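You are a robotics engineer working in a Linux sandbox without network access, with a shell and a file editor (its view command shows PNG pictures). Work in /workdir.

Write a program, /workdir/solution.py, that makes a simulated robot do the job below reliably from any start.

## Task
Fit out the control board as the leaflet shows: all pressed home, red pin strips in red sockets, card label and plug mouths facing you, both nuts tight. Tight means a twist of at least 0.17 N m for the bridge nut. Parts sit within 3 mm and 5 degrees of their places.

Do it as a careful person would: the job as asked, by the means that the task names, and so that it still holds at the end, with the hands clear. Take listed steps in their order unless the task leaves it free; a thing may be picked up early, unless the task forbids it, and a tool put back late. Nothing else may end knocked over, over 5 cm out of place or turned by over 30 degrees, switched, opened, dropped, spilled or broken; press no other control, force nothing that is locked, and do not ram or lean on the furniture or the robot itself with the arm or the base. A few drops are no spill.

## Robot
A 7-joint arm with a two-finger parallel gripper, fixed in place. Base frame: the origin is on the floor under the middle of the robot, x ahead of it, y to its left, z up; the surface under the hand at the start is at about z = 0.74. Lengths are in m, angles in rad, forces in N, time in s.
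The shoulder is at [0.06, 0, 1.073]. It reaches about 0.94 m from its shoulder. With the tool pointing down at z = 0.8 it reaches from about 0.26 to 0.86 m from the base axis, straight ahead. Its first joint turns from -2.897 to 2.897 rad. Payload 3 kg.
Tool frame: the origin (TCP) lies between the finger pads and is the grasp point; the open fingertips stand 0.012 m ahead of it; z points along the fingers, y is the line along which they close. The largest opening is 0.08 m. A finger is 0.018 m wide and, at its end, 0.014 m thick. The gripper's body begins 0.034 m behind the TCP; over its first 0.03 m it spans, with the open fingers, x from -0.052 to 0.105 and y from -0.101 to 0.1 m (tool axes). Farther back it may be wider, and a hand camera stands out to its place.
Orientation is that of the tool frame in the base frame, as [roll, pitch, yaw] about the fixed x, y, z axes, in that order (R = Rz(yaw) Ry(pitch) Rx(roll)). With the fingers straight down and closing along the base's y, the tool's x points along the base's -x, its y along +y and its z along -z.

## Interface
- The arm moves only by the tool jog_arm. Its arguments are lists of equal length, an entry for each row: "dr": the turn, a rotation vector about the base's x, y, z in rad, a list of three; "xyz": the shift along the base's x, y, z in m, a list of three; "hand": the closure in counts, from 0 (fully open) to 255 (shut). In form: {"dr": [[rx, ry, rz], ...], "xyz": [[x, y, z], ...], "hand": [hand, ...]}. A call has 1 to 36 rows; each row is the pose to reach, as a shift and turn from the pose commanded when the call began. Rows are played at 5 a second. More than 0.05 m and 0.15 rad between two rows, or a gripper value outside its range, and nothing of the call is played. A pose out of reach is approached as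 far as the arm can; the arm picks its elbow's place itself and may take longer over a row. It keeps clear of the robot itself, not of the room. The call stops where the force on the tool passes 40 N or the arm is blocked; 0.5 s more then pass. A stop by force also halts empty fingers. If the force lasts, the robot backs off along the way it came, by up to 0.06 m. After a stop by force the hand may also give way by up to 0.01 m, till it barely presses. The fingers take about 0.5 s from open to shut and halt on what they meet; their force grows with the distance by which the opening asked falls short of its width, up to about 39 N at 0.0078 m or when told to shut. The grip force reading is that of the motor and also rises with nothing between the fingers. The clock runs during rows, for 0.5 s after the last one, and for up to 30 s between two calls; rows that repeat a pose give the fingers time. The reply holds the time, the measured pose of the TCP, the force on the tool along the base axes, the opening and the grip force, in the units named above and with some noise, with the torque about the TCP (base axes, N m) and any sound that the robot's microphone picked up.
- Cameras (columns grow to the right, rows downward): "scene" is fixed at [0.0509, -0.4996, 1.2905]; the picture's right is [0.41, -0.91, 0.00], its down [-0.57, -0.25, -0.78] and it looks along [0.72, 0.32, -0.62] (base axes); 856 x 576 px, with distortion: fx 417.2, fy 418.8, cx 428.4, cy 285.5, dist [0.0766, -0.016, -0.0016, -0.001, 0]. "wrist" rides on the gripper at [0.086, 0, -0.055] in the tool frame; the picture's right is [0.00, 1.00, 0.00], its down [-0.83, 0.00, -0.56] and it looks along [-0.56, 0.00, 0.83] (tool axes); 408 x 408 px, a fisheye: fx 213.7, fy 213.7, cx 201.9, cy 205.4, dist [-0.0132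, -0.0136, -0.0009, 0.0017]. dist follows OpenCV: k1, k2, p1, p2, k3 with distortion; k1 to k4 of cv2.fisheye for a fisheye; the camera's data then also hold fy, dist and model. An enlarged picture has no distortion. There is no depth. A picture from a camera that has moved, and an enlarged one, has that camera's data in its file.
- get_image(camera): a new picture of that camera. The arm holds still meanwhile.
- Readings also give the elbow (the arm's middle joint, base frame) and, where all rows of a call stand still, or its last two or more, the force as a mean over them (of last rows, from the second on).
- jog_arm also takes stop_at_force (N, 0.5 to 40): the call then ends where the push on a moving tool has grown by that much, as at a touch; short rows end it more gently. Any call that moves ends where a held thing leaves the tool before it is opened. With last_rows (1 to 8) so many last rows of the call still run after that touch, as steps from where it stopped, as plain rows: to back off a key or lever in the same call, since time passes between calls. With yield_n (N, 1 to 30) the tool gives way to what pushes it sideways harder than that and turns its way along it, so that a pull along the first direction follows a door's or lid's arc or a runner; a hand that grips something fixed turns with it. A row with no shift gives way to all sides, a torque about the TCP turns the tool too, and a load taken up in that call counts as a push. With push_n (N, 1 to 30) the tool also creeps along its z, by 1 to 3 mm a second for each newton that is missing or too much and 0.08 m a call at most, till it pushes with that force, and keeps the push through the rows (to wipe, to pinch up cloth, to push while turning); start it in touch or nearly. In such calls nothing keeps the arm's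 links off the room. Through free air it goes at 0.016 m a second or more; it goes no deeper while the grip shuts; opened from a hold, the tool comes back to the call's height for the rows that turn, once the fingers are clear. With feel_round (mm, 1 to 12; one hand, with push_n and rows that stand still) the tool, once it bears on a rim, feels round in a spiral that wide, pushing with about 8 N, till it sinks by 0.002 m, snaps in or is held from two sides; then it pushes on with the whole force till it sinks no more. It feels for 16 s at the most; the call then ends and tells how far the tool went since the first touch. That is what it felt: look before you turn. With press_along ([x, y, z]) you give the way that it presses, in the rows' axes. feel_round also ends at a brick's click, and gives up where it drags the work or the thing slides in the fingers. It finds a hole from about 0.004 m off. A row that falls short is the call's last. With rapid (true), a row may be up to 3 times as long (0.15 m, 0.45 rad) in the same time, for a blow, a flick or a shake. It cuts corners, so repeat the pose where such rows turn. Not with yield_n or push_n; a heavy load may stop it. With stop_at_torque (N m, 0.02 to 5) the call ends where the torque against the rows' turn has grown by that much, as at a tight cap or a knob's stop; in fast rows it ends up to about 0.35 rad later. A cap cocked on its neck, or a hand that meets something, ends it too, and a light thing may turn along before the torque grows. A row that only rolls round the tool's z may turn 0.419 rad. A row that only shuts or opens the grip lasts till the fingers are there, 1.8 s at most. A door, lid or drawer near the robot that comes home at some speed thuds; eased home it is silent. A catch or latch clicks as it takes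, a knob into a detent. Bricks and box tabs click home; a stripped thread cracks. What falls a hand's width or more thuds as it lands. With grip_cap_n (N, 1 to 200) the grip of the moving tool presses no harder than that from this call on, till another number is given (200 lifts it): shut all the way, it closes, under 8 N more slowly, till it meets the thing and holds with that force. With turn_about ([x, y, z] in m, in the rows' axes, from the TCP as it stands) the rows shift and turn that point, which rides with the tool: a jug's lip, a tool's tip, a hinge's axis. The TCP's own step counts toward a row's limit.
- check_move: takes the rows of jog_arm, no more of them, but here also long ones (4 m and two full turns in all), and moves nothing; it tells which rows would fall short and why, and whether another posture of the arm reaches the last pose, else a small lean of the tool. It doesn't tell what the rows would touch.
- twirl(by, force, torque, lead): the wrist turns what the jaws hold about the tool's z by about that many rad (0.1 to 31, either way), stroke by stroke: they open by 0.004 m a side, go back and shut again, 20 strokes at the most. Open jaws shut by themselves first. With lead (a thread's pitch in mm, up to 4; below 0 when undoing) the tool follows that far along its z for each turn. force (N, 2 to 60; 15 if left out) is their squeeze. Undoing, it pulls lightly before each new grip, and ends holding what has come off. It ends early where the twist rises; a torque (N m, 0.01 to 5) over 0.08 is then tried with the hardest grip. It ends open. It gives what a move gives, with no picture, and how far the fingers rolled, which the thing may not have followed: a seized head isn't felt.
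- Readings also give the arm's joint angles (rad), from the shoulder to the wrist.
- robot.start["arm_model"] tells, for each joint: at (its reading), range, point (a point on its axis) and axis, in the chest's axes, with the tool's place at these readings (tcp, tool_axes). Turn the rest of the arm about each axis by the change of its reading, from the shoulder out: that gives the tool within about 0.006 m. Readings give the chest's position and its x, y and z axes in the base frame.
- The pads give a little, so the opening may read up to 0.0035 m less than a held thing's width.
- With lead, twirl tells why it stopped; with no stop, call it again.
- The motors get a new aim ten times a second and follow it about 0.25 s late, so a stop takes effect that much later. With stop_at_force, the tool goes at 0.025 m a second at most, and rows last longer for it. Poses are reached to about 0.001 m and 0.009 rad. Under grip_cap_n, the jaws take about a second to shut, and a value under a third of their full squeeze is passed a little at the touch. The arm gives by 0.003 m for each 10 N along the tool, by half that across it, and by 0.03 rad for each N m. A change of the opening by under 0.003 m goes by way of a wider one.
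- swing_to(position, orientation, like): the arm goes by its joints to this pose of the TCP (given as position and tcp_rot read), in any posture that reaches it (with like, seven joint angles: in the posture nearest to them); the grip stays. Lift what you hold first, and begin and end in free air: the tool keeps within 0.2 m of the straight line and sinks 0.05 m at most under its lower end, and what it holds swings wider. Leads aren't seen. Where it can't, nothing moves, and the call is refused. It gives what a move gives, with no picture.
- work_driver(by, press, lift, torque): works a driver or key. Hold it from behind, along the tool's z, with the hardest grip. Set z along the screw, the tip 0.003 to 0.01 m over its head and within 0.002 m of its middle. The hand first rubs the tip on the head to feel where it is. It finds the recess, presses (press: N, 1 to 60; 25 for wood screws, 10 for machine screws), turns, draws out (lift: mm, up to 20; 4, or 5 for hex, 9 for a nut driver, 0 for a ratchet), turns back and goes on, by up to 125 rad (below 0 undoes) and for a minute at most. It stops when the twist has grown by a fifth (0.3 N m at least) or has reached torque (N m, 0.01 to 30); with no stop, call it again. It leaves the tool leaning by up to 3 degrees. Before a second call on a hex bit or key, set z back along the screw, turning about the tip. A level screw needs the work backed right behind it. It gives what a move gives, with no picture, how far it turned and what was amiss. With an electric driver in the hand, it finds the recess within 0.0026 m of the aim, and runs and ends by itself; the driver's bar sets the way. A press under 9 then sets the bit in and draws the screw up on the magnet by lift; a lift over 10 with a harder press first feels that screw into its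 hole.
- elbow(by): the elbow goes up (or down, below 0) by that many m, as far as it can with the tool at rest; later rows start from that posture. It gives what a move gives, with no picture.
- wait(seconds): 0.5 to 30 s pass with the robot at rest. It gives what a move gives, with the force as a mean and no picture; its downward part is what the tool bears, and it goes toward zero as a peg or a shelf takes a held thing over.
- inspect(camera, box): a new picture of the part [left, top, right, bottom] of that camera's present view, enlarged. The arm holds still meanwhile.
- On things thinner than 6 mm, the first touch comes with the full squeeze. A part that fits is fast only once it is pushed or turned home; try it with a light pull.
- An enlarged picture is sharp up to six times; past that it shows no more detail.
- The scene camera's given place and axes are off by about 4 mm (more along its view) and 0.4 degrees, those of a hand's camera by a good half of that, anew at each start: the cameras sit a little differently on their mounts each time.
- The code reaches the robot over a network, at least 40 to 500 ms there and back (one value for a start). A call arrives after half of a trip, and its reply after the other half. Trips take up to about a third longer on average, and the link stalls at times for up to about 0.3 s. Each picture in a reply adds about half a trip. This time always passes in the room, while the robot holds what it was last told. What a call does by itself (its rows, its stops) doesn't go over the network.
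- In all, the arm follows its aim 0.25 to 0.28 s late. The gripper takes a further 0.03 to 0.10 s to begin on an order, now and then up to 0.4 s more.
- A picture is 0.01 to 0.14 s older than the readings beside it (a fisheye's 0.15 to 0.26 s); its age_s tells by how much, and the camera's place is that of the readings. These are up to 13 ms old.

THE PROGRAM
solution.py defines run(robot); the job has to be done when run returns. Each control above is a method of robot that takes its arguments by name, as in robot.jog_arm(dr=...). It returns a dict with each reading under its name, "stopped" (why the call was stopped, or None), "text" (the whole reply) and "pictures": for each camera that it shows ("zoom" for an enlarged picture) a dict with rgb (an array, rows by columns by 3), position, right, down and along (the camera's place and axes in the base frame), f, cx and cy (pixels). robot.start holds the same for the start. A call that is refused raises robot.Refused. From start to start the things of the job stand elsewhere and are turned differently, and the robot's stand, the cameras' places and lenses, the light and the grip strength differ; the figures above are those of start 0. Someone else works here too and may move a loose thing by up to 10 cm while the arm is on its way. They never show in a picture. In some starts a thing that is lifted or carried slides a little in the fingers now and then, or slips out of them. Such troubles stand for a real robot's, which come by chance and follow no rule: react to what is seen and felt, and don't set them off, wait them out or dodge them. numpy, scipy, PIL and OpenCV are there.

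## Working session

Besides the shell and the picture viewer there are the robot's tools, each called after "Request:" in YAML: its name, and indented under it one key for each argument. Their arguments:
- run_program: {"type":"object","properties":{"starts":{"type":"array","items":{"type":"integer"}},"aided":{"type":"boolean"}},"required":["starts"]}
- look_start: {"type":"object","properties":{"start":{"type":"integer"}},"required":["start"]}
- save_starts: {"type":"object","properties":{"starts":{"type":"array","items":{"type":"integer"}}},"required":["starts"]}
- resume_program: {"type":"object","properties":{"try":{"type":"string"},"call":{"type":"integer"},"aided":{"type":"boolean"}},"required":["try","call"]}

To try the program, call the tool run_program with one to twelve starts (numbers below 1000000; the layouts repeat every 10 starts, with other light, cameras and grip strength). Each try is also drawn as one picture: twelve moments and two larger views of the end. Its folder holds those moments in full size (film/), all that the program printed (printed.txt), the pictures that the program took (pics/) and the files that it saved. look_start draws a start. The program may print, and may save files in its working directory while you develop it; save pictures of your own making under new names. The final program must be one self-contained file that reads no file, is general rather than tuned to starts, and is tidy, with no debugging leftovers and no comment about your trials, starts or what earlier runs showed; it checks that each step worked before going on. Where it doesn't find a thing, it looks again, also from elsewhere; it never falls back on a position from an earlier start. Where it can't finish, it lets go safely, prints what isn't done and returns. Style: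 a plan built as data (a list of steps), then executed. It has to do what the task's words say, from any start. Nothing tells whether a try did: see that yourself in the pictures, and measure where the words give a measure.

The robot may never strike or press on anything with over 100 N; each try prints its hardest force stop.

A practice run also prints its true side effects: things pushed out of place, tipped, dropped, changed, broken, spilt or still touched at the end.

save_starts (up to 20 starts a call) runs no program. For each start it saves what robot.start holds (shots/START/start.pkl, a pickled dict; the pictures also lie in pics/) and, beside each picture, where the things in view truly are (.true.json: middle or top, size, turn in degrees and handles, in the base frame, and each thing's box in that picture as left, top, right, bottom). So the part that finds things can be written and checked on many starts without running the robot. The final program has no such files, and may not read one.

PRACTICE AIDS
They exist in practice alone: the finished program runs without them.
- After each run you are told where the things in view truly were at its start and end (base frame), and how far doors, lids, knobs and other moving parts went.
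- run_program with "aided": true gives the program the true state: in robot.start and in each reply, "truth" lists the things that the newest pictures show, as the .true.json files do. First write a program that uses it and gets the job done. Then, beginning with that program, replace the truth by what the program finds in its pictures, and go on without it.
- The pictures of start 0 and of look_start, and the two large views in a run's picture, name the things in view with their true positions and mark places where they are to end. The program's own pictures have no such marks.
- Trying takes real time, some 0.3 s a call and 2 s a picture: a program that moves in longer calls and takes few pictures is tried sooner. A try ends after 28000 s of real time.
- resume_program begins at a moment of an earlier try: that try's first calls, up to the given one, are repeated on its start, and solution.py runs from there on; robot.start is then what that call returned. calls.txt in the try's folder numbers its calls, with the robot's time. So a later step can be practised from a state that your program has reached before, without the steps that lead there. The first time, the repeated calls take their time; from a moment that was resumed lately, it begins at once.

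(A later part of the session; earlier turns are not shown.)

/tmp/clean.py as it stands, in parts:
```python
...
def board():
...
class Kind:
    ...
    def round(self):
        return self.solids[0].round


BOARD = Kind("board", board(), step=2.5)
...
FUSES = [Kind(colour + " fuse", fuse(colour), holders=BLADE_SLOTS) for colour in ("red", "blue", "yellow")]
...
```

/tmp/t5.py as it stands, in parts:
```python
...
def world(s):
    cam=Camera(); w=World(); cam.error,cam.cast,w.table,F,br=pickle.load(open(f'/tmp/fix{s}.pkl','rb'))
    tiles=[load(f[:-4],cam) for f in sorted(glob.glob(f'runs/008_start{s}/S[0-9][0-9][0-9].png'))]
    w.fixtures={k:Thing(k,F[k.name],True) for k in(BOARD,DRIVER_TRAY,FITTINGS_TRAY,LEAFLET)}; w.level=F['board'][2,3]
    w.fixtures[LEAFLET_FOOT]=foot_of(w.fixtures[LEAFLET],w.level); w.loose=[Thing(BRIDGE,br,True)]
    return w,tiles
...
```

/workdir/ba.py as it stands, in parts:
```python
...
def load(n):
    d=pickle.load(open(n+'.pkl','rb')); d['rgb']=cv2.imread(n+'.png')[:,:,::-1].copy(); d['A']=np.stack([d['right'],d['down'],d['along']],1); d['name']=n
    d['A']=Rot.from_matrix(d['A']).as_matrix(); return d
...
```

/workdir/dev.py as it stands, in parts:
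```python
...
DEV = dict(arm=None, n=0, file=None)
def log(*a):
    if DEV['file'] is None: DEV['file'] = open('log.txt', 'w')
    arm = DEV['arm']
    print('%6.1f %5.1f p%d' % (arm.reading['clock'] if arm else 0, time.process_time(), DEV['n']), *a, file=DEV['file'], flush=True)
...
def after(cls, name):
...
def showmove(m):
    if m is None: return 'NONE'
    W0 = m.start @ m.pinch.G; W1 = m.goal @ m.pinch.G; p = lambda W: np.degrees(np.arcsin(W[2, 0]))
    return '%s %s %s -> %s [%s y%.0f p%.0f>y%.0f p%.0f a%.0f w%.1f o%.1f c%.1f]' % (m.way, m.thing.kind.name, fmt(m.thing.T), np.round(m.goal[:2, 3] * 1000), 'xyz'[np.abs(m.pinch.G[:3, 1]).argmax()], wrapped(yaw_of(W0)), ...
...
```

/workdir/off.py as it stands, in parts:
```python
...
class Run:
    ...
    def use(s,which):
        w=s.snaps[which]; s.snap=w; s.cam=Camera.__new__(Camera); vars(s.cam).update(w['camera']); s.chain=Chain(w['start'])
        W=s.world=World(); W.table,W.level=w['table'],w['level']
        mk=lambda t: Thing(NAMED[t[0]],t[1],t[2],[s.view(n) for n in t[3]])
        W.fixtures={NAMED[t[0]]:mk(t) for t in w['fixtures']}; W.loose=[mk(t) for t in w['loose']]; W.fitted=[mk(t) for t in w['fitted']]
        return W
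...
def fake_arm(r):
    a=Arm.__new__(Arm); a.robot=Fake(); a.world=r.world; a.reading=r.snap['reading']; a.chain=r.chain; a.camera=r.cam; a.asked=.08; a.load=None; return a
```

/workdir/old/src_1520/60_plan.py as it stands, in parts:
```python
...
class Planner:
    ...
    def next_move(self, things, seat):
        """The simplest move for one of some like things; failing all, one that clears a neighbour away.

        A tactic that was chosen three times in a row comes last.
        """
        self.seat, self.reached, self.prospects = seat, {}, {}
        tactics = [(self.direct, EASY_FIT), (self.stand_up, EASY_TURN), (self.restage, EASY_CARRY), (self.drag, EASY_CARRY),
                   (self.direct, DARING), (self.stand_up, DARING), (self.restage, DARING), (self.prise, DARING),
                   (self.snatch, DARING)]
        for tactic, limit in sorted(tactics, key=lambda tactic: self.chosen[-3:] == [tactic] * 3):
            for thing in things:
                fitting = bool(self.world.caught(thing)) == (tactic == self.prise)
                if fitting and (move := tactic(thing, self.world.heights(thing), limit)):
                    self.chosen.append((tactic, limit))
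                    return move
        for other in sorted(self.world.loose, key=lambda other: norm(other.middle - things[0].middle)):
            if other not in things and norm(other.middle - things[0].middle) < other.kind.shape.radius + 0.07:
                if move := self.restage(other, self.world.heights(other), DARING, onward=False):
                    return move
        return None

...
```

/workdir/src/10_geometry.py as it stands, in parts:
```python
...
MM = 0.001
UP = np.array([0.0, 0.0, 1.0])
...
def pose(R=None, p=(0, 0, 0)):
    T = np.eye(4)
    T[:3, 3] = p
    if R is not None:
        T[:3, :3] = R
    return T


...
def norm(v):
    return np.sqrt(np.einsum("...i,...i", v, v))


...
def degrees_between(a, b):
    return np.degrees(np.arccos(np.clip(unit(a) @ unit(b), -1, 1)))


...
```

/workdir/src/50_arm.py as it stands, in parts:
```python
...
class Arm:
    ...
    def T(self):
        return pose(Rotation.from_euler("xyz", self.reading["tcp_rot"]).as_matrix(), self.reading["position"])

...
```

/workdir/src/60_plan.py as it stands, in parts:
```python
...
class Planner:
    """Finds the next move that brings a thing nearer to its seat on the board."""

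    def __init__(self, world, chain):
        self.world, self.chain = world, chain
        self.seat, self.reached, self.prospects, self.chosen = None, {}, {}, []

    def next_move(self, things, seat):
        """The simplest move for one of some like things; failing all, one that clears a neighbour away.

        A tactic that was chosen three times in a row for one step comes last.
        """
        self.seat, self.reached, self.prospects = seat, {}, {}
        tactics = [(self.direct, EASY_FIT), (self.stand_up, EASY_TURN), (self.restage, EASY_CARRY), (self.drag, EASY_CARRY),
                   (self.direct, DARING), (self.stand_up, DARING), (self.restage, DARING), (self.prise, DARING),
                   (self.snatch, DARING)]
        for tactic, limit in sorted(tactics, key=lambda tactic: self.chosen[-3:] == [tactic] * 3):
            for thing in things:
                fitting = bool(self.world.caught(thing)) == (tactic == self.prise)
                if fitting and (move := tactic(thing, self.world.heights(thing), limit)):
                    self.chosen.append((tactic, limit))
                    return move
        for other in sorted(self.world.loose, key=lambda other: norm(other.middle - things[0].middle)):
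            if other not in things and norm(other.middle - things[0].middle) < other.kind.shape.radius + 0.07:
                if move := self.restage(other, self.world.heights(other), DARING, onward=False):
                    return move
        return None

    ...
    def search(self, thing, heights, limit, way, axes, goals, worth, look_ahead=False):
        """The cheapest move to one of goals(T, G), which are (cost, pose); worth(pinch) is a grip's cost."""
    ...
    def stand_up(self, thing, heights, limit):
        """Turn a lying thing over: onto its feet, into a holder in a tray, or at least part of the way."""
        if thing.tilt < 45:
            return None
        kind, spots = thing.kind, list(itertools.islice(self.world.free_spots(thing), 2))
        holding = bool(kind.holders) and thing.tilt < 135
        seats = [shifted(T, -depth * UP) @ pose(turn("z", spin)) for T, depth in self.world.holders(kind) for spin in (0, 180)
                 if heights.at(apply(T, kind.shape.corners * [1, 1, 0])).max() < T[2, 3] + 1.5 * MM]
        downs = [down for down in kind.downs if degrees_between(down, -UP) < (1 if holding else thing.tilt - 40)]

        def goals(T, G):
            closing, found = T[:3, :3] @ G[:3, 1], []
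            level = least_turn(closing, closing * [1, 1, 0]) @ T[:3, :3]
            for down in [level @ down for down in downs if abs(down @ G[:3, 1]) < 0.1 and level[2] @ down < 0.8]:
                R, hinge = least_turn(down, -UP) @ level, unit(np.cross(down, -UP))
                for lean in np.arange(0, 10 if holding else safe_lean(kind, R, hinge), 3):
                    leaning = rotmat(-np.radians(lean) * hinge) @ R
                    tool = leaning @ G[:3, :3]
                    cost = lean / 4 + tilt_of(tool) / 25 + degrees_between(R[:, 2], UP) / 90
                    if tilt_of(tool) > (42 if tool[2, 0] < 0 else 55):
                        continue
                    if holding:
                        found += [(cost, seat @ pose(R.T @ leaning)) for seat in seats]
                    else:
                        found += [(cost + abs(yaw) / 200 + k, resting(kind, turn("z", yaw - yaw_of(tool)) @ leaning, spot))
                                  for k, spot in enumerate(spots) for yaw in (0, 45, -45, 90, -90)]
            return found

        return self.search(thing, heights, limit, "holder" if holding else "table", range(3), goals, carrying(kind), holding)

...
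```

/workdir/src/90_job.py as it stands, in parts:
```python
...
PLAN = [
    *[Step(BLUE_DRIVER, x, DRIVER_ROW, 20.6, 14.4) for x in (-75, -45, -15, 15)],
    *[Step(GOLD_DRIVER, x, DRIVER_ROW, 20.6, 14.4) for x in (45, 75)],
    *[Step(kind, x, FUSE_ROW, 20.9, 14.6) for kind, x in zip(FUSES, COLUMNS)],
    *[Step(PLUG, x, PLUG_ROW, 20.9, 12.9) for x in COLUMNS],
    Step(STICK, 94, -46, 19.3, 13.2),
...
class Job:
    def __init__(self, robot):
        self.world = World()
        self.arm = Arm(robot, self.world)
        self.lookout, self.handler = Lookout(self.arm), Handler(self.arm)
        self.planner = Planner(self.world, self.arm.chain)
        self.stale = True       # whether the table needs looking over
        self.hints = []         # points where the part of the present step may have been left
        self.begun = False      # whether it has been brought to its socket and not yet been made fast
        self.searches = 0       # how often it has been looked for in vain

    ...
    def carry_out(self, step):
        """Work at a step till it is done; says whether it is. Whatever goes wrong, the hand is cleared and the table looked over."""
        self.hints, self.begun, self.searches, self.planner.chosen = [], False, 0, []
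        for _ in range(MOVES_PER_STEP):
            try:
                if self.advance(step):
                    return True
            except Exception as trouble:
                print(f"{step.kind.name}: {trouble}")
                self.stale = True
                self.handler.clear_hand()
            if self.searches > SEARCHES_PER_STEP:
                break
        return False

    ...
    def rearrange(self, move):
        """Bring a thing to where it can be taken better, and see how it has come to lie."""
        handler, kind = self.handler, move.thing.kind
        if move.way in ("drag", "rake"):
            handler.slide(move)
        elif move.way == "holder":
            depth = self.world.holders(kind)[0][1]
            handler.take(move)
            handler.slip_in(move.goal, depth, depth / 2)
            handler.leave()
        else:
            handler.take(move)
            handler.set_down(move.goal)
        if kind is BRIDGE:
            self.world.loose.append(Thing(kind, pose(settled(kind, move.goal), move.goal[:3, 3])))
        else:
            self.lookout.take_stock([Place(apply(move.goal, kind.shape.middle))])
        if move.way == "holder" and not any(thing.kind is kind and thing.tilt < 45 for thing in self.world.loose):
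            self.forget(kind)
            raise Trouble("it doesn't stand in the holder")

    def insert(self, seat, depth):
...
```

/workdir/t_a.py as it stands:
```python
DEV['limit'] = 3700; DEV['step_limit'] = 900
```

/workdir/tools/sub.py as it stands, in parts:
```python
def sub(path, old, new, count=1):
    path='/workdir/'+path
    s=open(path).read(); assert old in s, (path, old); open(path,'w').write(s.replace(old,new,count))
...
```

```bash
cd /workdir; for s in 134; do awk '/SHIFTED/{f=1} f' runs/040_start$s/log.txt | cut -c1-230 | grep -v "swing\|  off " | head -90; done
```

```text
 271.7  28.3 p95 SHIFTED [5. 2. 0.]
 278.2  28.4 p96  over s147 e0.99 c1.00 l141 dinf [-0.84  0.43  0.  ] TRUE blue fuse d[ 0.1 -0.3 -0.9] dyaw -1 tilt 87/87 z[-1.  5.]
 289.8  28.4 p96  took 18.3 [ 0.13  0.   -0.42]
 299.8  28.5 p96 travel (716.9 335.1 41.5|180.0 36.2 -179.9) err 1.5 [-0.16 -0.04  0.16 -0.06 -0.42  0.08  0.3 ]
 299.8  28.5 p97  load s89 e0.67 c0.95 l117 dinf [ 0.   -0.    1.07] [89, 89, -2, -2, -1]  TRUE blue fuse d[-0.1 -0.4  0.1] dyaw 1 tilt 1/0 z[26. 45.]
 304.7  28.5 p97   push 4  [-285.3 46.3 8.0|-0.1 0.1 180.0] d [ 0.1  0.3 -6. ] [-0.5 -0.4  2.5] 
 306.5  28.5 p97   push 2 y1 [-284.6 45.4 7.4|0.1 0.1 180.0] d [-0.8 -0.7 -0.5] [-0.5 -0.4  2. ] 
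 318.4  28.9 p99 identify [729. 335.  16.] [98, 99] blue fuse s117 e0.75 c0.77 l180 dinf (726.3 334.5 6.0|-22.3 -0.1 -89.8);
 318.4  34.9 p99 MOVE table blue fuse (726.3 334.5 6.0|-22.3 -0.1 -89.8) -> [387. 310.] [x y0 p-1>y0 p-1 a396 w19.1 o25.2 c6.0]
 327.9  35.0 p100  over s69 e0.67 c0.84 l112 dinf [-0.53  0.01  0.  ] TRUE blue fuse d[ 0.6  1.8 -1.3] dyaw 180 tilt 2/22 z[ 4. 23.]
 343.1  35.1 p100  took 18.7 [-0.69  0.    0.37]
 356.9  35.1 p100   push 2  [-261.1 -297.4 1.6|-22.2 0.0 -0.1] d [ 0.1  0.1 -0.4] [-0.1 -0.3  2. ] 
 363.8  35.1 p100 travel (337.5 309.6 118.0|180.0 0.0 180.0) err 3.1 [-0.5   0.    0.48 -0.01 -0.06  0.01  0.04]
 370.4  35.4 p102 identify [390. 310.   9.] [101, 102] blue fuse s267 e0.95 c0.95 l286 dinf (392.4 311.2 1.7|-86.8 0.4 -89.6);
 370.4  36.1 p102 MOVE holder blue fuse (392.4 311.2 2.1|-87.5 -0.0 -89.6) -> [729. 335.] [x y0 p51>y0 p-36 a16 w19.1 o29.1 c7.9]
 377.0  36.1 p103  over s147 e0.99 c1.00 l141 dinf [-0.57  0.19  0.  ] TRUE blue fuse d[ 0.3 -0.3 -0.9] dyaw 180 tilt 87/87 z[-1.  5.]
 388.6  36.2 p103  took 17.0 [-0.87  0.   -0.54]
 396.2  36.3 p104  load s99 e0.78 c0.99 l112 dinf [-0.    0.   -1.03] [99, 99, -14, 17, 17]  TRUE blue fuse d[-0.2 -0.  -1.2] dyaw 180 tilt 0/0 z[22. 41.]
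 401.1  36.3 p104   push 4  [-284.9 45.6 8.4|0.1 0.1 0.0] d [ 0.2  0.3 -6.1] [-1.  -0.7  2.7] 
 402.9  36.3 p104   push 2 y1 [-284.7 44.6 8.3|-0.0 -0.0 -0.1] d [-0.9 -0.1 -0.1] [-0.2  0.1  2.6] 
 414.8  36.6 p106 identify [729. 335.  16.] [105, 106] blue fuse s148 e0.76 c0.90 l176 dinf (726.3 335.7 6.4|-38.8 0.1 -89.6);
 414.8  41.3 p106 MOVE table blue fuse (726.3 335.7 6.4|-38.8 0.1 -89.6) -> [384. 310.] [x y0 p0>y0 p0 a378 w19.1 o25.2 c6.0]
 422.8  41.4 p107  over s96 e0.85 c0.98 l107 dinf [-0.1  -0.01  0.  ] TRUE blue fuse d[-0.9 -0.8 -1.3] dyaw 180 tilt 21/39 z[ 3. 23.]
 437.3  41.4 p107  took 18.8 [0.08 0.   0.59]
 448.4  41.4 p107   push 2  [-259.9 -298.9 2.2|-38.8 0.1 -0.2] d [ 0.2  0.  -0.7] [-0.2 -0.3  2.2] 
 458.1  41.5 p108 travel (406.6 189.9 116.8|180.0 0.0 180.0) err 2.5 [-0.02 -0.    0.02 -0.    0.01  0.01 -0.01]
 458.1  41.8 p109 identify [390. 310.   8.] [108, 109] blue fuse s266 e0.96 c0.95 l284 dinf (385.2 310.1 2.1|-86.8 -0.4 -90.5);
 458.1  42.1 p109 MOVE holder blue fuse (385.2 310.1 2.1|-87.5 0.0 -90.5) -> [729. 335.] [x y-1 p51>y0 p-36 a16 w19.1 o29.1 c7.9]
 464.3  42.2 p110  over s147 e0.98 c1.00 l141 dinf [-0.57  0.07  0.  ] TRUE blue fuse d[-0.5  0.1 -0.9] dyaw -179 tilt 87/87 z[-1.  5.]
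 476.1  42.2 p110  took 17.4 [0.25 0.   0.21]
 483.8  42.3 p111  load s120 e0.95 c0.95 l115 dinf [-0.    0.    1.15] [120, 120, 5, 5, -28]  TRUE blue fuse d[0.1 0.4 0.8] dyaw 180 tilt 1/0 z[25. 44.]
 488.7  42.3 p111   push 4  [-285.0 45.3 7.4|0.5 0.2 0.1] d [-0.3  0.6 -6.9] [-0.8 -0.6  2.6] 
 490.5  42.3 p111   push 2 y1 [-284.6 45.0 7.3|0.3 0.1 0.1] d [-0.3 -0.4 -0.1] [0.2 0.7 2.7] 
 503.8  42.7 p113 identify [729. 335.  16.] [112, 113] blue fuse s176 e0.83 c0.91 l208 dinf (726.2 335.2 6.6|-36.0 -0.2 -89.8);
 503.8  47.8 p113 MOVE table blue fuse (726.2 335.2 6.6|-36.0 -0.2 -89.8) -> [385. 310.] [x y0 p0>y0 p0 a382 w19.1 o25.1 c6.0]
 512.3  47.8 p113 travel (733.9 335.3 56.7|-179.9 -0.5 -179.9) err 2.5 [-0.03 -0.    0.04  0.01 -0.05 -0.    0.02]
 512.3  47.8 p114  over s98 e0.84 c0.98 l107 dinf [0.01 0.08 0.  ] TRUE blue fuse d[-0.5 -0.3 -1.7] dyaw 180 tilt 21/36 z[ 3. 23.]
 526.7  47.9 p114  took 19.0 [-0.05  0.    0.46]
 532.5  47.9 p114    ! jog_arm  stopped in row 13: the force on the tool changed by as much as was asked; the commanded pose now lies on the row's line, as far al [0.0, -1.1, -0.4]
 537.8  47.9 p114   push 2  [-259.3 -299.0 4.1|-36.3 -0.3 0.4] d [ 0.1  0.1 -0.3] [-0.  -0.3  1.7] 
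 547.9  48.2 p116 identify [390. 310.   8.] [115, 116] blue fuse s272 e0.95 c0.96 l288 dinf (373.3 309.0 2.0|-86.5 -0.2 -89.2);
 547.9  48.6 p116 MOVE holder blue fuse (373.2 309.0 2.1|-87.5 0.0 -89.2) -> [729. 335.] [x y1 p51>y0 p-36 a16 w19.1 o29.1 c7.9]
 554.0  48.7 p117  over s147 e0.98 c1.00 l141 dinf [-0.7  -0.07  0.  ] TRUE blue fuse d[-0.5 -0.2 -0.9] dyaw -180 tilt 87/87 z[-1.  5.]
 567.9  48.7 p117  took 17.2 [-0.87  0.   -0.55]
 575.5  48.8 p118  load s108 e0.84 c0.98 l118 dinf [-0.   0.   0.9] [108, 107, 13, 12, 12]  TRUE blue fuse d[0.1 0.4 0.3] dyaw -180 tilt 0/0 z[25. 44.]
 580.4  48.8 p118   push 4  [-284.0 45.9 8.8|0.3 0.3 -0.2] d [ 0.2  0.1 -4.9] [-1.  -0.4  2.7] 
 582.2  48.8 p118   push 2 y1 [-284.0 45.6 8.6|0.2 0.3 -0.3] d [-0.3  0.  -0.2] [-0.7 -0.1  2.4] 
 594.0  49.3 p120 identify [729. 335.  16.] [119, 120] blue fuse s163 e0.93 c0.96 l145 dinf (728.7 334.9 4.9|-23.1 -0.5 -90.3);
 594.0  54.5 p120 MOVE table blue fuse (728.7 334.9 4.9|-23.1 -0.5 -90.3) -> [386. 310.] [x y-0 p0>y0 p0 a364 w19.1 o25.2 c6.0]
 602.7  54.6 p120 travel (734.0 335.0 56.7|-179.7 -0.2 179.5) err 2.6 [-0.06 -0.01  0.08  0.01 -0.09  0.01  0.04]
 602.7  54.6 p121  over s89 e0.94 c0.97 l79 dinf [0.02 0.06 0.  ] TRUE blue fuse d[ 0.  -1.  -1.3] dyaw -180 tilt 21/23 z[ 3. 23.]
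 617.0  54.6 p121  took 18.9 [0.   0.   0.23]
 628.4  54.7 p121   push 2  [-260.2 -297.1 0.6|-23.3 -0.3 0.2] d [ 0.2  0.1 -1. ] [-0.2 -0.3  1.9] 
 638.2  55.0 p123 identify [390. 310.   9.] [122, 123] blue fuse s277 e0.97 c0.96 l295 dinf (378.3 310.2 1.8|86.2 -0.3 95.5);
 638.2  55.3 p123 MOVE holder blue fuse (378.3 310.2 2.1|87.5 0.0 95.5) -> [729. 335.] [x y5 p51>y0 p-36 a16 w19.1 o29.1 c7.9]
 644.5  55.4 p124  over s147 e0.98 c1.00 l141 dinf [-0.72 -0.09  0.  ] TRUE blue fuse d[-0.6 -0.6 -0.9] dyaw -0 tilt 87/87 z[-1.  5.]
 656.1  55.5 p124  took 17.1 [0.42 0.   0.4 ]
 663.7  55.5 p124 travel (716.6 335.1 40.9|180.0 35.9 -179.9) err 2.2 [-0.1  -0.02  0.1  -0.04 -0.26  0.06  0.19]
 663.7  55.6 p125  load s102 e0.84 c0.91 l115 dinf [0.   0.   0.91] [102, 103, 4, 4, 1]  TRUE blue fuse d[-0.5  0.3  0.4] dyaw 0 tilt 0/0 z[26. 45.]
 668.6  55.6 p125   push 4  [-284.0 45.8 7.3|-0.1 0.0 179.8] d [ 0.1  0.6 -6.4] [-0.9 -1.2  2.6] 
 670.4  55.6 p125   push 2 y1 [-283.9 45.5 7.1|-0.0 0.1 179.9] d [-0.3 -0.1 -0.1] [-0.  -0.6  2.5] 
 682.6  55.9 p127 identify [729. 335.  16.] [126, 127] blue fuse s152 e0.75 c0.92 l192 dinf (726.6 334.7 7.0|40.3 0.3 90.4);
 682.6  61.1 p127 MOVE table blue fuse (726.6 334.7 7.0|40.3 0.3 90.4) -> [384. 310.] [x y1 p-0>y0 p-0 a396 w19.2 o25.3 c6.0]
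 691.2  61.2 p128  over s91 e0.85 c0.97 l98 dinf [0.04 0.07 0.  ] TRUE blue fuse d[-0.4  0.2 -1.7] dyaw -0 tilt 21/40 z[ 3. 23.]
 705.3  61.3 p128  took 18.9 [-0.    0.    1.06]
 713.5  61.3 p128    ! jog_arm  stopped in row 13: the force on the tool changed by as much as was asked; the commanded pose now lies on the row's line, as far al [0.2, 0.6, 0.4]
 718.9  61.3 p128   push 2  [-259.8 -299.8 2.4|40.3 0.4 179.1] d [ 0.3  0.  -0.1] [-0.1 -0.2  2.3] 
 728.7  61.6 p130 identify [390. 310.   8.] [129, 130] blue fuse s267 e0.94 c0.95 l294 dinf (378.1 313.7 1.9|-87.4 0.2 -95.2);
 728.7  62.0 p130 MOVE holder blue fuse (378.1 313.7 2.1|-87.5 -0.0 -95.2) -> [729. 335.] [x y-5 p51>y0 p-36 a16 w19.1 o29.1 c7.9]
 734.8  62.1 p131  over s146 e0.98 c1.00 l141 dinf [-0.74  0.05  0.  ] TRUE blue fuse d[-0.4  0.6 -0.9] dyaw -180 tilt 87/87 z[-1.  5.]
 746.1  62.2 p131  took 17.1 [ 0.41  0.   -0.23]
 753.6  62.3 p132  load s108 e0.91 c0.94 l112 dinf [-0.    0.    1.25] [108, 108, 7, 7, 11]  TRUE blue fuse d[0.  0.3 0.3] dyaw 180 tilt 0/0 z[25. 44.]
 758.6  62.3 p132   push 4  [-285.7 45.6 7.9|0.4 0.1 0.2] d [ 0.3  0.6 -6.4] [0.5 0.4 2.8] 
 760.4  62.3 p132   push 2 y1 [-285.5 45.4 7.9|0.2 0.0 0.1] d [-0.2 -0.2  0.1] [0.5 0.5 2.7] 
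 772.3  62.4 p133 travel (745.9 215.0 124.8|180.0 0.0 180.0) err 3.3 [-0.14  0.02  0.18 -0.02 -0.15  0.02  0.08]
 772.3  62.7 p134 identify [729. 335.  16.] [133, 134] blue fuse s159 e0.61 c0.92 l284 dinf (723.2 336.5 10.2|63.8 -2.8 92.1);
 777.5  63.3 p135 identify [731. 337.  14.] [133, 134, 135] blue fuse s247 e0.90 c0.95 l216 dinf (728.2 336.6 5.2|25.8 -1.4 91.2);
 777.5  70.7 p135 MOVE table blue fuse (728.2 336.6 5.2|25.8 -1.4 91.2) -> [394. 310.] [x y-178 p5>y0 p5 a373 w19.2 o25.2 c6.0]
 800.0  70.8 p136  over s46 e0.77 c0.78 l78 dinf [ 0.1   0.06 -0.  ] TRUE blue fuse d[-0.4 -0.2 -1. ] dyaw -1 tilt 22/26 z[ 3. 23.]
 814.1  70.8 p136  took 19.1 [-0.57  0.    0.56]
 819.7  70.8 p136    ! jog_arm thud  [-0.3, -1.1, 0.3]
 821.6  70.9 p136    ! jog_arm  stopped in row 4: the held thing left the tool; the commanded pose is now the measured one [0.6, 0.6, -3.1]
 822.8  70.9 p136 TROUBLE in travel stopped in row 4: the held thing left the tool; the commanded pose is now the measured one
 822.8  70.9 p136 TROUBLE in set_down stopped in row 4: the held thing left the tool; the commanded pose is now the measured one s46 e0.77 c0.78 l78 dinf
 822.8  70.9 p136 STEP TROUBLE stopped in row 4: the held thing left the tool; the commanded pose is now the measured one
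 863.4  71.5 p160 swept 137
 875.4  75.9 p165 travel (611.6 551.7 143.4|-180.0 0.0 -179.9) err 2.1 [-0.02  0.01  0.03 -0.02 -0.03  0.01  0.01]
 880.3  76.0 p170 travel (320.9 449.5 118.3|-180.0 0.0 -179.9) err 2.7 [-0.12 -0.    0.11 -0.01 -0.06  0.01  0.05]
 892.7  76.4 p174 identify [304. 330.   9.] [171, 172] blue fuse s279 e0.96 c0.96 l298 dinf (294.9 331.0 1.9|87.1 -0.3 56.8);
 892.7  76.4 p174 identify [648. 463.   9.] [161, 166]
```

```bash
cd /workdir; for s in 137; do awk '/MOVE/{f=1} f' runs/040_start$s/log.txt | cut -c1-230 | grep -v "swing\|identify" | head -60; done
```

```text
 243.2  25.9 p94 MOVE table blue fuse (648.6 -345.8 5.9|87.5 0.0 -39.6) -> [ 391. -298.] [x y-130 p0>y-10 p0 a49 w19.1 o29.1 c2.8]
 258.4  25.9 p95 TROUBLE in come_over the blue fuse isn't where it was s-99 e0.01 c0.21 l137 dinf
 258.4  25.9 p95 TROUBLE in take the blue fuse isn't where it was s-99 e0.01 c0.21 l137 dinf
 258.4  25.9 p95 STEP TROUBLE the blue fuse isn't where it was
 315.8  26.6 p119 swept 96
 330.5  31.6 p120 travel (570.8 -282.9 122.0|-180.0 0.0 -179.9) err 2.9 [ 0.03  0.01 -0.03 -0.01  0.01  0.01 -0.01]
 346.0  31.8 p130 travel (637.4 120.2 118.0|180.0 0.0 120.1) err 2.4 [-0.16  0.    0.16 -0.01 -0.11  0.02  0.07]
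 362.3  32.9 p141 surveyed; missing []
 362.3  34.1 p141 MOVE table blue fuse (636.1 -289.8 5.9|-87.5 0.0 90.4) -> [ 409. -300.] [x y0 p-0>y0 p-0 a50 w19.1 o29.1 c2.8]
 377.9  34.2 p142  over s114 e0.97 c0.95 l109 dinf [-0.15 -0.01 -0.  ] TRUE blue fuse d[-0.9 -0.1 -0.7] dyaw -179 tilt 87/87 z[3. 9.]
 383.9  34.2 p142   off 1.4 -> 1.4 [-0.3  0.3 -0.3]
 391.1  34.2 p142  took 18.3 [-0.69  0.    0.66]
 403.3  34.2 p142   push 2  [240.6 259.2 1.8|-87.4 0.2 -103.8] d [ 0.5 -0.4 -2.3] [ 0.  -0.   1.6] 
 414.9  34.9 p144 MOVE holder blue fuse (409.6 -301.1 1.9|87.5 0.0 -90.1) -> [ 731. -197.] [x y180 p51>y0 p-36 a16 w19.1 o29.1 c7.9]
 414.9  34.9 p144 SHIFTED [-4.  2.  0.]
 426.5  35.0 p145  over s148 e0.99 c1.00 l141 dinf [ 0.68  0.26 -0.  ] TRUE blue fuse d[-0.4  0.  -0.7] dyaw 0 tilt 87/87 z[-1.  5.]
 432.4  35.0 p145   off 1.0 -> 1.0 [-0.1  0.2 -0.4]
 439.6  35.0 p145  took 17.0 [-0.32  0.   -0.04]
 450.8  35.0 p145 travel (714.3 -194.9 39.9|180.0 36.2 -179.9) err 1.2 [-0.09  0.07  0.35 -0.19  1.61 -0.01 -1.64]
 450.8  35.1 p146  load s117 e0.92 c1.00 l113 dinf [0.   0.   1.57] [117, 118, -18, -18, -18]  TRUE blue fuse d[0.2 0.4 1.7] dyaw 0 tilt 0/0 z[26. 45.]
 456.7  35.1 p146   push 4  [-94.6 235.1 12.0|-0.0 -0.0 -104.2] d [ 0.4  0.  -1.3] [-0.1 -0.1  3.3] 
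 458.3  35.1 p146   push 1  [-94.4 234.5 12.1|0.0 -0.2 -104.2] d [-0.4  0.5  0.1] [ 0.3 -0.3  1.6] 
 464.2  35.1 p146   push 4  [-93.9 232.7 11.4|0.2 0.7 -103.6] d [ 1.1  1.5 -2.6] [0.6 0.  3. ] 
 464.2  35.1 p146    ! jog_arm  stopped in row 1: the force on the tool passed its limit at 40 N (the readings are from after the stop); the commanded pose is now [-1.3, -1.1, 7.8]
 465.1  35.1 p146 TROUBLE in push stopped in row 1: the force on the tool passed its limit at 40 N (the readings are from after the stop); the commanded pose is now the measured one s-18 e0.47 c0.34 l124 dinf
 465.1  35.1 p146 TROUBLE in slip_in stopped in row 1: the force on the tool passed its limit at 40 N (the readings are from after the stop); the commanded pose is now the measured one s-18 e0.47 c0.34 l124 dinf
 465.1  35.1 p146 STEP TROUBLE stopped in row 1: the force on the tool passed its limit at 40 N (the readings are from after the stop); the commanded pose is now the measured one
 469.2  35.1 p146  fast? False
 489.0  35.2 p146   push 2  [270.6 260.6 2.4|87.4 -0.3 -104.2] d [-0.1  0.  -1.2] [-0.1  0.1  1.7] 
 501.1  35.2 p146 travel (430.0 -484.0 360.0|180.0 0.0 180.0) err 3.7 [ 0.14 -0.   -0.15  0.01  0.02 -0.01 -0.01]
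 508.6  35.4 p151 travel (430.0 -70.0 360.0|180.0 0.0 180.0) err 3.7 [-0.3  -0.01  0.26 -0.01  0.14  0.01 -0.13]
 544.9  35.8 p170 swept 147
 555.7  41.1 p170 travel (575.3 -310.9 152.8|180.0 0.0 179.7) err 2.6 [-0.03 -0.    0.03  0.01 -0.01 -0.01  0.  ]
 587.0  41.4 p183 travel (627.3 -247.0 122.0|180.0 0.0 60.0) err 2.3 [ 0.03  0.   -0.03 -0.    0.02 -0.   -0.01]
 596.9  41.6 p188 travel (339.9 -229.1 118.0|180.0 0.0 60.1) err 3.5 [ 0.16  0.   -0.16  0.01 -0.05 -0.01  0.04]
 596.9  44.4 p190 surveyed; missing []
 596.9  44.7 p190 MOVE holder blue fuse (382.2 -310.1 1.9|-87.5 -0.0 -89.6) -> [725. 283.] [x y0 p51>y0 p-36 a16 w19.1 o29.1 c7.9]
 609.2  44.8 p191  over s147 e0.99 c1.00 l141 dinf [-0.29  0.02 -0.  ] TRUE blue fuse d[-0.4  0.  -0.7] dyaw 180 tilt 87/87 z[-1.  5.]
 615.0  44.8 p191   off 0.9 -> 0.9 [ 0.3  0.  -0.1]
 622.1  44.8 p191  took 17.0 [-0.15  0.    0.35]
 630.8  44.8 p191 travel (711.9 282.7 40.5|180.0 36.2 -179.9) err 1.2 [-0.6  -0.09  0.57 -0.18 -1.56  0.36  1.12]
 630.8  44.9 p192  load s119 e0.94 c1.00 l112 dinf [-0.   -0.    0.84] [119, 119, -22, -29, -29]  TRUE blue fuse d[-0.2  0.2  0.4] dyaw 180 tilt 2/0 z[24. 44.]
 636.7  44.9 p192   push 4  [-208.8 -229.7 6.3|0.0 -0.3 76.0] d [ 0.8  0.3 -8.2] [-0.2 -0.1  2.2] 
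 638.7  44.9 p192   push 2 y1 [-207.8 -229.9 6.0|-0.0 -0.3 75.8] d [-1.  -0.1 -0.2] [-0.  -0.1  2.5] 
 640.3  44.9 p192   off 0.0 -> 0.9 [ 0.4  0.1 -0.2]
 657.7  45.4 p194 MOVE socket blue fuse (724.8 282.8 6.6|-0.0 -0.0 90.4) -> [633.  27.] [y y90 p-0>y-166 p0 a189 w5.4 o15.4 c0.6]
 665.2  45.5 p195  over s47 e0.93 c0.84 l58 dinf [ 0.47  0.06 -0.  ] TRUE blue fuse d[ 0.2 -0.2 -0.8] dyaw -0 tilt 2/0 z[ 6. 25.]
 672.8  45.5 p195   off -0.3 -> 0.8 [-0.4 -0.1 -0.2]
 680.2  45.5 p195  took 4.1 [-0.16  0.    0.08]
 691.0  45.6 p196  load s13 e0.83 c0.62 l21 dinf [-0.   -0.   -0.82] [13, 13, 13, 2, -4]  TRUE blue fuse d[-0.4 -0.2 -0.6] dyaw -0 tilt 1/0 z[32. 51.]
 691.0  45.6 p196  fixture s852 e0.91 c0.93 l264 dinf [ 0.02 -0.8 ]
 696.0  45.6 p196   push 6 y1 [-56.5 -4.7 20.8|-0.3 0.1 0.1] d [-0.4  0.1 -2.4] [-0.6 -0.5  4.8] 
 696.0  45.6 p196    ! jog_arm snap  [1.7, -0.4, 16.3]
 699.7  45.6 p196   push 18 y1 [-55.6 -4.4 15.0|-0.2 0.5 0.2] d [-1.  -0.5 -5.8] [-1.  -0.3 15.4] snap
 702.1  45.6 p196   push 2 y1 [-55.5 -4.3 15.1|-0.4 -0.0 0.1] d [ 0.1 -0.1  0.1] [2.1 0.4 3.9] 
 714.8  45.7 p196   push 6 y1 [-56.6 -4.3 45.3|179.9 -0.3 -179.9] d [ 0.  -0.2 -0.2] [-1.1  0.1  5.3] 
 717.6  45.7 p196   push 18 y1 [-56.7 -4.3 45.0|179.9 -0.3 -179.9] d [ 0.1  0.  -0.3] [-1.2  0.8 16.7] 
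 719.7  45.7 p196   push 2 y1 [-55.3 -4.6 45.5|179.9 0.2 -179.8] d [-1.4  0.   0.5] [1.3 0.5 4.5] 
 722.5  45.7 p196  top True
 722.5  45.7 p197 FITTED blue fuse True s52 e0.93 c0.86 l66 dinf [-56.4 -4.1 14.4|1.4 2.2 0.0] tight s46 e0.94 c0.85 l54 dinf TRUE blue fuse d[ 0.5 -0.4  0.2] dyaw -0 tilt 0/0 z[14. 33.]
```

```bash
cd /workdir; tail -12 runs/040_start134/log.txt | cut -c1-220; python - <<'EOF'
import re,glob
import numpy as np
from scipy.spatial.transform import Rotation as R
rows=[]
for f in sorted(glob.glob('runs/03[567]_start*/log.txt'))+sorted(glob.glob('runs/040_start*/log.txt')):
    mv=[l for l in open(f) if ' MOVE ' in l]
    for a,b in zip(mv,mv[1:]):
        if 'MOVE holder' in a and 'NONE' not in b:
            g=np.array(re.search(r'-> \[\s*(\S+)\s+(\S+?)\s*\]',a).groups(),float)
            v=np.array(re.search(r'\((.*?)\)',b).group(1).replace('|',' ').split(),float)
            tilt=np.degrees(np.arccos(R.from_euler('xyz',v[3:],degrees=True).as_matrix()[2,2]))
            rows.append((f[5:17],b.split('MOVE ')[1].split()[0],round(tilt),round(float(np.hypot(*(v[:2]-g))),1),v[2]))
print(len(rows)); print([r[2:4] for r in rows if r[1]=='socket']); print([r for r in rows if r[1]!='socket'])
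EOF
```

```text
 892.7  76.6 p174 identify [553. 465.   9.] [165, 170]
 892.7  77.0 p174 identify [533. 112.   9.] [173, 174] gold driver s477 e0.95 c0.86 l708 d56 (536.6 110.8 -0.1|0.0 0.0 139.6);
 892.7  77.2 p174 surveyed; missing []
 892.7  77.7 p174 MOVE holder blue fuse (294.9 331.0 2.1|87.5 0.0 56.8) -> [724. 335.] [x y-33 p51>y0 p-36 a18 w19.1 o29.1 c8.0]
 899.9  77.8 p175  over s147 e0.99 c1.00 l141 dinf [-0.64  0.33  0.  ] TRUE blue fuse d[-1.3  1.  -0.9] dyaw -180 tilt 87/87 z[-1.  5.]
 906.2  77.8 p175   off -0.1 -> 1.0 [ 0.2 -0.1  0.2]
 912.8  77.8 p175  took 17.1 [-0.21  0.    0.76]
 912.8  77.8 p175    ! jog_arm  stopped in row 13: the held thing left the tool; the commanded pose is now the measured one [0.4, 0.2, -0.4]
 915.8  77.8 p175 TROUBLE in travel stopped in row 13: the held thing left the tool; the commanded pose is now the measured one
 915.8  77.8 p175 TROUBLE in slip_in stopped in row 13: the held thing left the tool; the commanded pose is now the measured one s147 e0.99 c1.00 l141 dinf
 915.8  77.8 p175 STEP TROUBLE stopped in row 13: the held thing left the tool; the commanded pose is now the measured one
 920.9  77.8 p175 SKIPPED<stdin>:11: RuntimeWarning: invalid value encountered in arccos
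Traceback (most recent call last):
  File "<stdin>", line 12, in <module>
ValueError: cannot convert float NaN to integer
```

```bash
cd /workdir; python - <<'EOF'
import re,glob
import numpy as np
from scipy.spatial.transform import Rotation as R
rows=[]
for f in sorted(glob.glob('runs/03[567]_start*/log.txt'))+sorted(glob.glob('runs/040_start*/log.txt')):
    mv=[l for l in open(f) if ' MOVE ' in l]
    for a,b in zip(mv,mv[1:]):
        if 'MOVE holder' in a and 'NONE' not in b:
            g=np.array(re.search(r'-> \[\s*(\S+)\s+(\S+?)\s*\]',a).groups(),float)
            v=np.array(re.search(r'\((.*?)\)',b).group(1).replace('|',' ').split(),float)
            tilt=np.degrees(np.arccos(min(1,R.from_euler('xyz',v[3:],degrees=True).as_matrix()[2,2])))
            rows.append((f[5:17],b.split('MOVE ')[1].split()[0],round(tilt),round(float(np.hypot(*(v[:2]-g))),1),float(v[2])))
print(len(rows)); print([r[2:4] for r in rows if r[1]=='socket']); print([r for r in rows if r[1]!='socket'])
EOF
cat > /tmp/c134.py <<'EOF'
import pickle,numpy as np
out=[]
with open('/workdir/runs/040_start134/calls.pkl','rb') as h:
    while True:
        try: out.append(pickle.load(h))
        except EOFError: break
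for c in out:
    if 800<c['clock']<824 or 899<c['clock']<917: print('%.1f'%c['clock'], c['call'][0], {k:(v if k not in('xyz','dr','hand') else v[0]) for k,v in c['call'][1].items() if k not in ('dr','hand','box')}, np.round(np.array(c['position'])*1000-[0,0,740],1), np.round(np.degrees(c['tcp_rot'])), '%.1f'%(c['opening']*1000), c['gripper_force'], c.get('heard') or '')
EOF
python /tmp/c134.py
```

```text
94
[(2, 0.9), (0, 1.5), (1, 1.1), (2, 0.4), (0, 0.4), (2, 1.0), (2, 0.9), (2, 1.4), (1, 1.2), (0, 0.4), (2, 0.6), (0, 0.2), (0, 1.1), (0, 0.8), (0, 0.8), (2, 1.1), (0, 1.4), (2, 0.2), (2, 0.5), (1, 0.3), (0, 1.8), (0, 1.6), (1, 0.9), (0, 0.9), (2, 0.3), (0, 0.9), (2, 0.2), (0, 0.9), (2, 1.2), (0, 1.2), (2, 1.3), (0, 0.4), (1, 1.3), (0, 1.0), (0, 0.5), (0, 1.3), (2, 1.6), (0, 1.8), (1, 0.6), (1, 0.4), (1, 0.3), (0, 0.7), (1, 1.8), (0, 2.2), (0, 0.8), (2, 0.7), (2, 1.0), (0, 1.2), (0, 1.6), (0, 1.3), (0, 0.7), (2, 1.1), (0, 0.7), (0, 0.2), (0, 1.8), (0, 0.9), (0, 1.6), (3, 1.7), (0, 0.9), (1, 0.3), (2, 1.3), (0, 0.8), (0, 0.6), (0, 1.8), (2, 1.7), (0, 0.8), (0, 0.7), (0, 0.9), (1, 0.3), (2, 1.7), (0, 0.8), (2, 0.9), (2, 1.8), (0, 1.2), (0, 1.4), (1, 1.2), (0, 0.4), (0, 1.6), (2, 0.7), (1, 0.6), (0, 0.1), (0, 0.3)]
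[('040_start130', 'table', 88, 6.4, 6.0), ('040_start131', 'table', 88, 4.1, 5.8), ('040_start133', 'table', 0, 49.2, 4.1), ('040_start134', 'table', 22, 2.7, 6.0), ('040_start134', 'table', 39, 2.8, 6.4), ('040_start134', 'table', 36, 2.8, 6.6), ('040_start134', 'table', 23, 0.3, 4.9), ('040_start134', 'table', 40, 2.4, 7.0), ('040_start134', 'table', 26, 1.8, 5.2), ('040_start135', 'table', 109, 7.3, 7.2), ('040_start136', 'table', 88, 4.5, 5.7), ('040_start137', 'holder', 88, 366.7, 1.9)]Traceback (most recent call last):
  File "/tmp/c134.py", line 8, in <module>
    if 800<c['clock']<824 or 899<c['clock']<917: print('%.1f'%c['clock'], c['call'][0], {k:(v if k not in('xyz','dr','hand') else v[0]) for k,v in c['call'][1].items() if k not in ('dr','hand','box')}, np.round(np.array(c['position'])*1000-[0,0,740],1), np.round(np.degrees(c['tcp_rot'])), '%.1f'%(c['opening']*1000), c['gripper_force'], c.get('heard') or '')
           ~^^^^^^^^^
KeyError: 'clock'
```

```bash
cd /workdir; sed -i "s/    if 800<c\['clock'\]<824 or 899<c\['clock'\]<917:/    if 'position' in c and (800<c['clock']<824 or 899<c['clock']<917):/" /tmp/c134.py; python /tmp/c134.py | cut -c1-200; grep -h -c "held thing left" runs/03[567]_start*/log.txt | tr '\n' ' '
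```

```text
801.5 jog_arm {'xyz': 4} [735.8 337.4  57.2] [180.  -5.   2.] 25.4 0.0 
804.9 jog_arm {'xyz': 14, 'stop_at_force': 4} [736.7 336.   28. ] [180.  -5.   2.] 25.4 0.1 
808.9 jog_arm {'xyz': 15, 'grip_cap_n': 6} [736.8 335.9  27.9] [-180.   -6.    2.] 19.1 5.9 
811.3 jog_arm {'xyz': 9} [736.6 335.9  39.5] [-180.   -6.    2.] 19.1 6.2 
814.1 jog_arm {'xyz': 11} [736.3 335.9  57. ] [-180.   -6.    2.] 19.1 6.1 
819.7 jog_arm {'xyz': 25} [476.2 318.  170.4] [ 177.   -2. -132.] 19.1 4.9 
821.6 jog_arm {'xyz': 7} [386.1 309.6 171.1] [-180.   -5.  180.] 19.1 0.0 thud
822.8 jog_arm {'xyz': 8} [385.9 309.9 137.9] [-180.   -6. -180.] 0.1 3.4 
899.9 jog_arm {'xyz': 9} [308.6 322.6  45.7] [-180.  -52.  146.] 29.2 0.0 
901.5 jog_arm {'xyz': 4} [308.6 322.6  45.8] [-180.  -52.  146.] 29.2 0.1 
905.0 jog_arm {'xyz': 15, 'stop_at_force': 4} [307.9 322.   14.8] [-180.  -52.  146.] 29.2 0.1 
906.2 jog_arm {'xyz': 3} [308.  321.8  15.9] [-180.  -52.  147.] 29.2 0.1 
907.6 jog_arm {'xyz': 3, 'grip_cap_n': 200} [308.2 321.7  16.3] [-180.  -52.  147.] 17.1 24.6 
910.0 jog_arm {'xyz': 9} [308.5 321.4  27.9] [-180.  -52.  146.] 17.1 24.3 
912.8 jog_arm {'xyz': 11} [308.  321.9  46. ] [-180.  -52.  146.] 17.1 23.8 
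915.8 jog_arm {'xyz': 22} [429.3 326.6 171. ] [-175.  -22.  151.] 0.0 17.8 
916.9 jog_arm {'xyz': 3} [429.1 326.5 171.2] [-175.  -22.  151.] 0.0 18.1 
0 0 0 0 0 4 0 4 0 0 0 0 0 12 4 0 0 8 0 0 4 4 0 1 
```

```bash
cd /workdir; python - <<'EOF'
import sys; sys.path.insert(0,'/tmp')
from sub import *
sub('src/90_job.py', "thing.kind is kind and thing.tilt < 45 for thing in self.world.loose", "thing.kind is kind and thing.tilt < 12 for thing in self.world.loose")
sub('src/90_job.py', '''        self.planner = Planner(self.world, self.arm.chain)
        self.stale = True ''', '''        self.planner = None     # a new one for each step
        self.stale = True ''')
sub('src/90_job.py', '''        self.hints, self.begun, self.searches, self.planner.chosen = [], False, 0, []
''', '''        self.planner, self.hints, self.begun, self.searches = Planner(self.world, self.arm.chain), [], False, 0
''')
sub('src/60_plan.py', '''        self.seat, self.reached, self.prospects, self.chosen = None, {}, {}, []
''', '''        self.seat, self.reached, self.prospects = None, {}, {}
        self.chosen, self.moves = [], []    # the tactics so far, and the moves that came of them
''')
sub('src/60_plan.py', '''        A tactic that was chosen three times in a row for one step comes last.
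''', '''        A tactic that was chosen three times in a row comes last.
''')
sub('src/60_plan.py', '''                    self.chosen.append((tactic, limit))
''', '''                    self.chosen.append((tactic, limit))
                    self.moves.append(move)
''')
sub('src/60_plan.py', '''        downs = [down for down in kind.downs if degrees_between(down, -UP) < (1 if holding else thing.tilt - 40)]
''', '''        misses = [sum(norm((move.goal - seat)[:3, 3]) < 10 * MM for move in self.moves) for seat in seats]
        downs = [down for down in kind.downs if degrees_between(down, -UP) < (1 if holding else thing.tilt - 40)]
''')
sub('src/60_plan.py', '''found += [(cost, seat @ pose(R.T @ leaning)) for seat in seats]''', '''found += [(cost + missed / 2, seat @ pose(R.T @ leaning)) for seat, missed in zip(seats, misses)]''')
sub('src/60_plan.py', '''"""Finds the next move that brings a thing nearer to its seat on the board."""''', '''"""Finds, for one step, each next move that brings a thing nearer to its seat on the board."""''')
EOF
./mk.sh t_a.py; python /tmp/undef.py; timeout 280 python mock.py 2>&1 | tail -3; cat > /tmp/hold.py <<'EOF'
import sys; sys.path.insert(0,'/workdir')
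from off import *
exec(open('/workdir/hooks.py').read().split('@after(Planner')[0])
r=Run('040_start134'); W=r.use(0); P=Planner(W,r.chain); t=[t for t in W.loose if t.kind is FUSES[1]]
s=PLAN[7]; seat=W.fixtures[BOARD].T@pose(p=np.array([s.x,s.y,s.home])*MM)
DEV['arm']=fake_arm(r)
for k in range(5):
    P.chosen=[]; print(showmove(P.next_move(t,seat)))
EOF
timeout 200 python /tmp/hold.py
```

```text
built
The board is fitted out.
203 MB 2188 s 26 cpu 146 pics
 216.8   2.8 p0 MOVE table blue fuse (513.3 7.0 2.1|87.5 0.0 -121.6) -> [381. 310.] [x y148 p0>y-2 p0 a49 w19.1 o29.1 c2.8]
table blue fuse (513.3 7.0 2.1|87.5 0.0 -121.6) -> [381. 310.] [x y148 p0>y-2 p0 a49 w19.1 o29.1 c2.8]
 216.8   3.5 p0 MOVE table blue fuse (513.3 7.0 2.1|87.5 0.0 -121.6) -> [381. 310.] [x y148 p0>y-2 p0 a49 w19.1 o29.1 c2.8]
table blue fuse (513.3 7.0 2.1|87.5 0.0 -121.6) -> [381. 310.] [x y148 p0>y-2 p0 a49 w19.1 o29.1 c2.8]
 216.8   4.2 p0 MOVE table blue fuse (513.3 7.0 2.1|87.5 0.0 -121.6) -> [381. 310.] [x y148 p0>y-2 p0 a49 w19.1 o29.1 c2.8]
table blue fuse (513.3 7.0 2.1|87.5 0.0 -121.6) -> [381. 310.] [x y148 p0>y-2 p0 a49 w19.1 o29.1 c2.8]
 216.8   4.9 p0 MOVE table blue fuse (513.3 7.0 2.1|87.5 0.0 -121.6) -> [381. 310.] [x y148 p0>y-2 p0 a49 w19.1 o29.1 c2.8]
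table blue fuse (513.3 7.0 2.1|87.5 0.0 -121.6) -> [381. 310.] [x y148 p0>y-2 p0 a49 w19.1 o29.1 c2.8]
 216.8   5.6 p0 MOVE table blue fuse (513.3 7.0 2.1|87.5 0.0 -121.6) -> [381. 310.] [x y148 p0>y-2 p0 a49 w19.1 o29.1 c2.8]
table blue fuse (513.3 7.0 2.1|87.5 0.0 -121.6) -> [381. 310.] [x y148 p0>y-2 p0 a49 w19.1 o29.1 c2.8]
```

```bash
cd /workdir; sed -i 's/W=r.use(0)/W=r.use(2)/; s/range(5)/range(7)/; s/print(showmove(P.next_move(t,seat)))/P.next_move(t,seat)/' /tmp/hold.py; timeout 200 python /tmp/hold.py
```

```text
 271.7   2.4 p0 MOVE holder blue fuse (380.6 311.7 2.1|87.5 0.0 88.7) -> [724. 333.] [x y-1 p51>y0 p-36 a18 w19.1 o29.1 c8.0]
 271.7   2.8 p0 MOVE holder blue fuse (380.6 311.7 2.1|87.5 0.0 88.7) -> [ 731. -207.] [x y-1 p51>y-0 p-36 a18 w19.1 o29.1 c8.1]
 271.7   3.3 p0 MOVE holder blue fuse (380.6 311.7 2.1|87.5 0.0 88.7) -> [724. 333.] [x y-1 p51>y0 p-36 a18 w19.1 o29.1 c8.5]
 271.7   3.9 p0 MOVE holder blue fuse (380.6 311.7 2.1|87.5 0.0 88.7) -> [ 731. -207.] [x y-1 p51>y-0 p-36 a18 w19.1 o29.1 c8.6]
 271.7   4.5 p0 MOVE holder blue fuse (380.6 311.7 2.1|87.5 0.0 88.7) -> [ 731. -267.] [x y-1 p51>y-0 p-33 a18 w19.1 o29.1 c8.6]
 271.7   5.1 p0 MOVE holder blue fuse (380.6 311.7 2.1|87.5 0.0 88.7) -> [724. 408.] [x y-1 p51>y0 p-33 a18 w19.1 o29.1 c8.8]
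 271.7   5.9 p0 MOVE holder blue fuse (380.6 311.7 2.1|87.5 0.0 88.7) -> [724. 333.] [x y-1 p51>y0 p-36 a18 w19.1 o29.1 c9.0]
```

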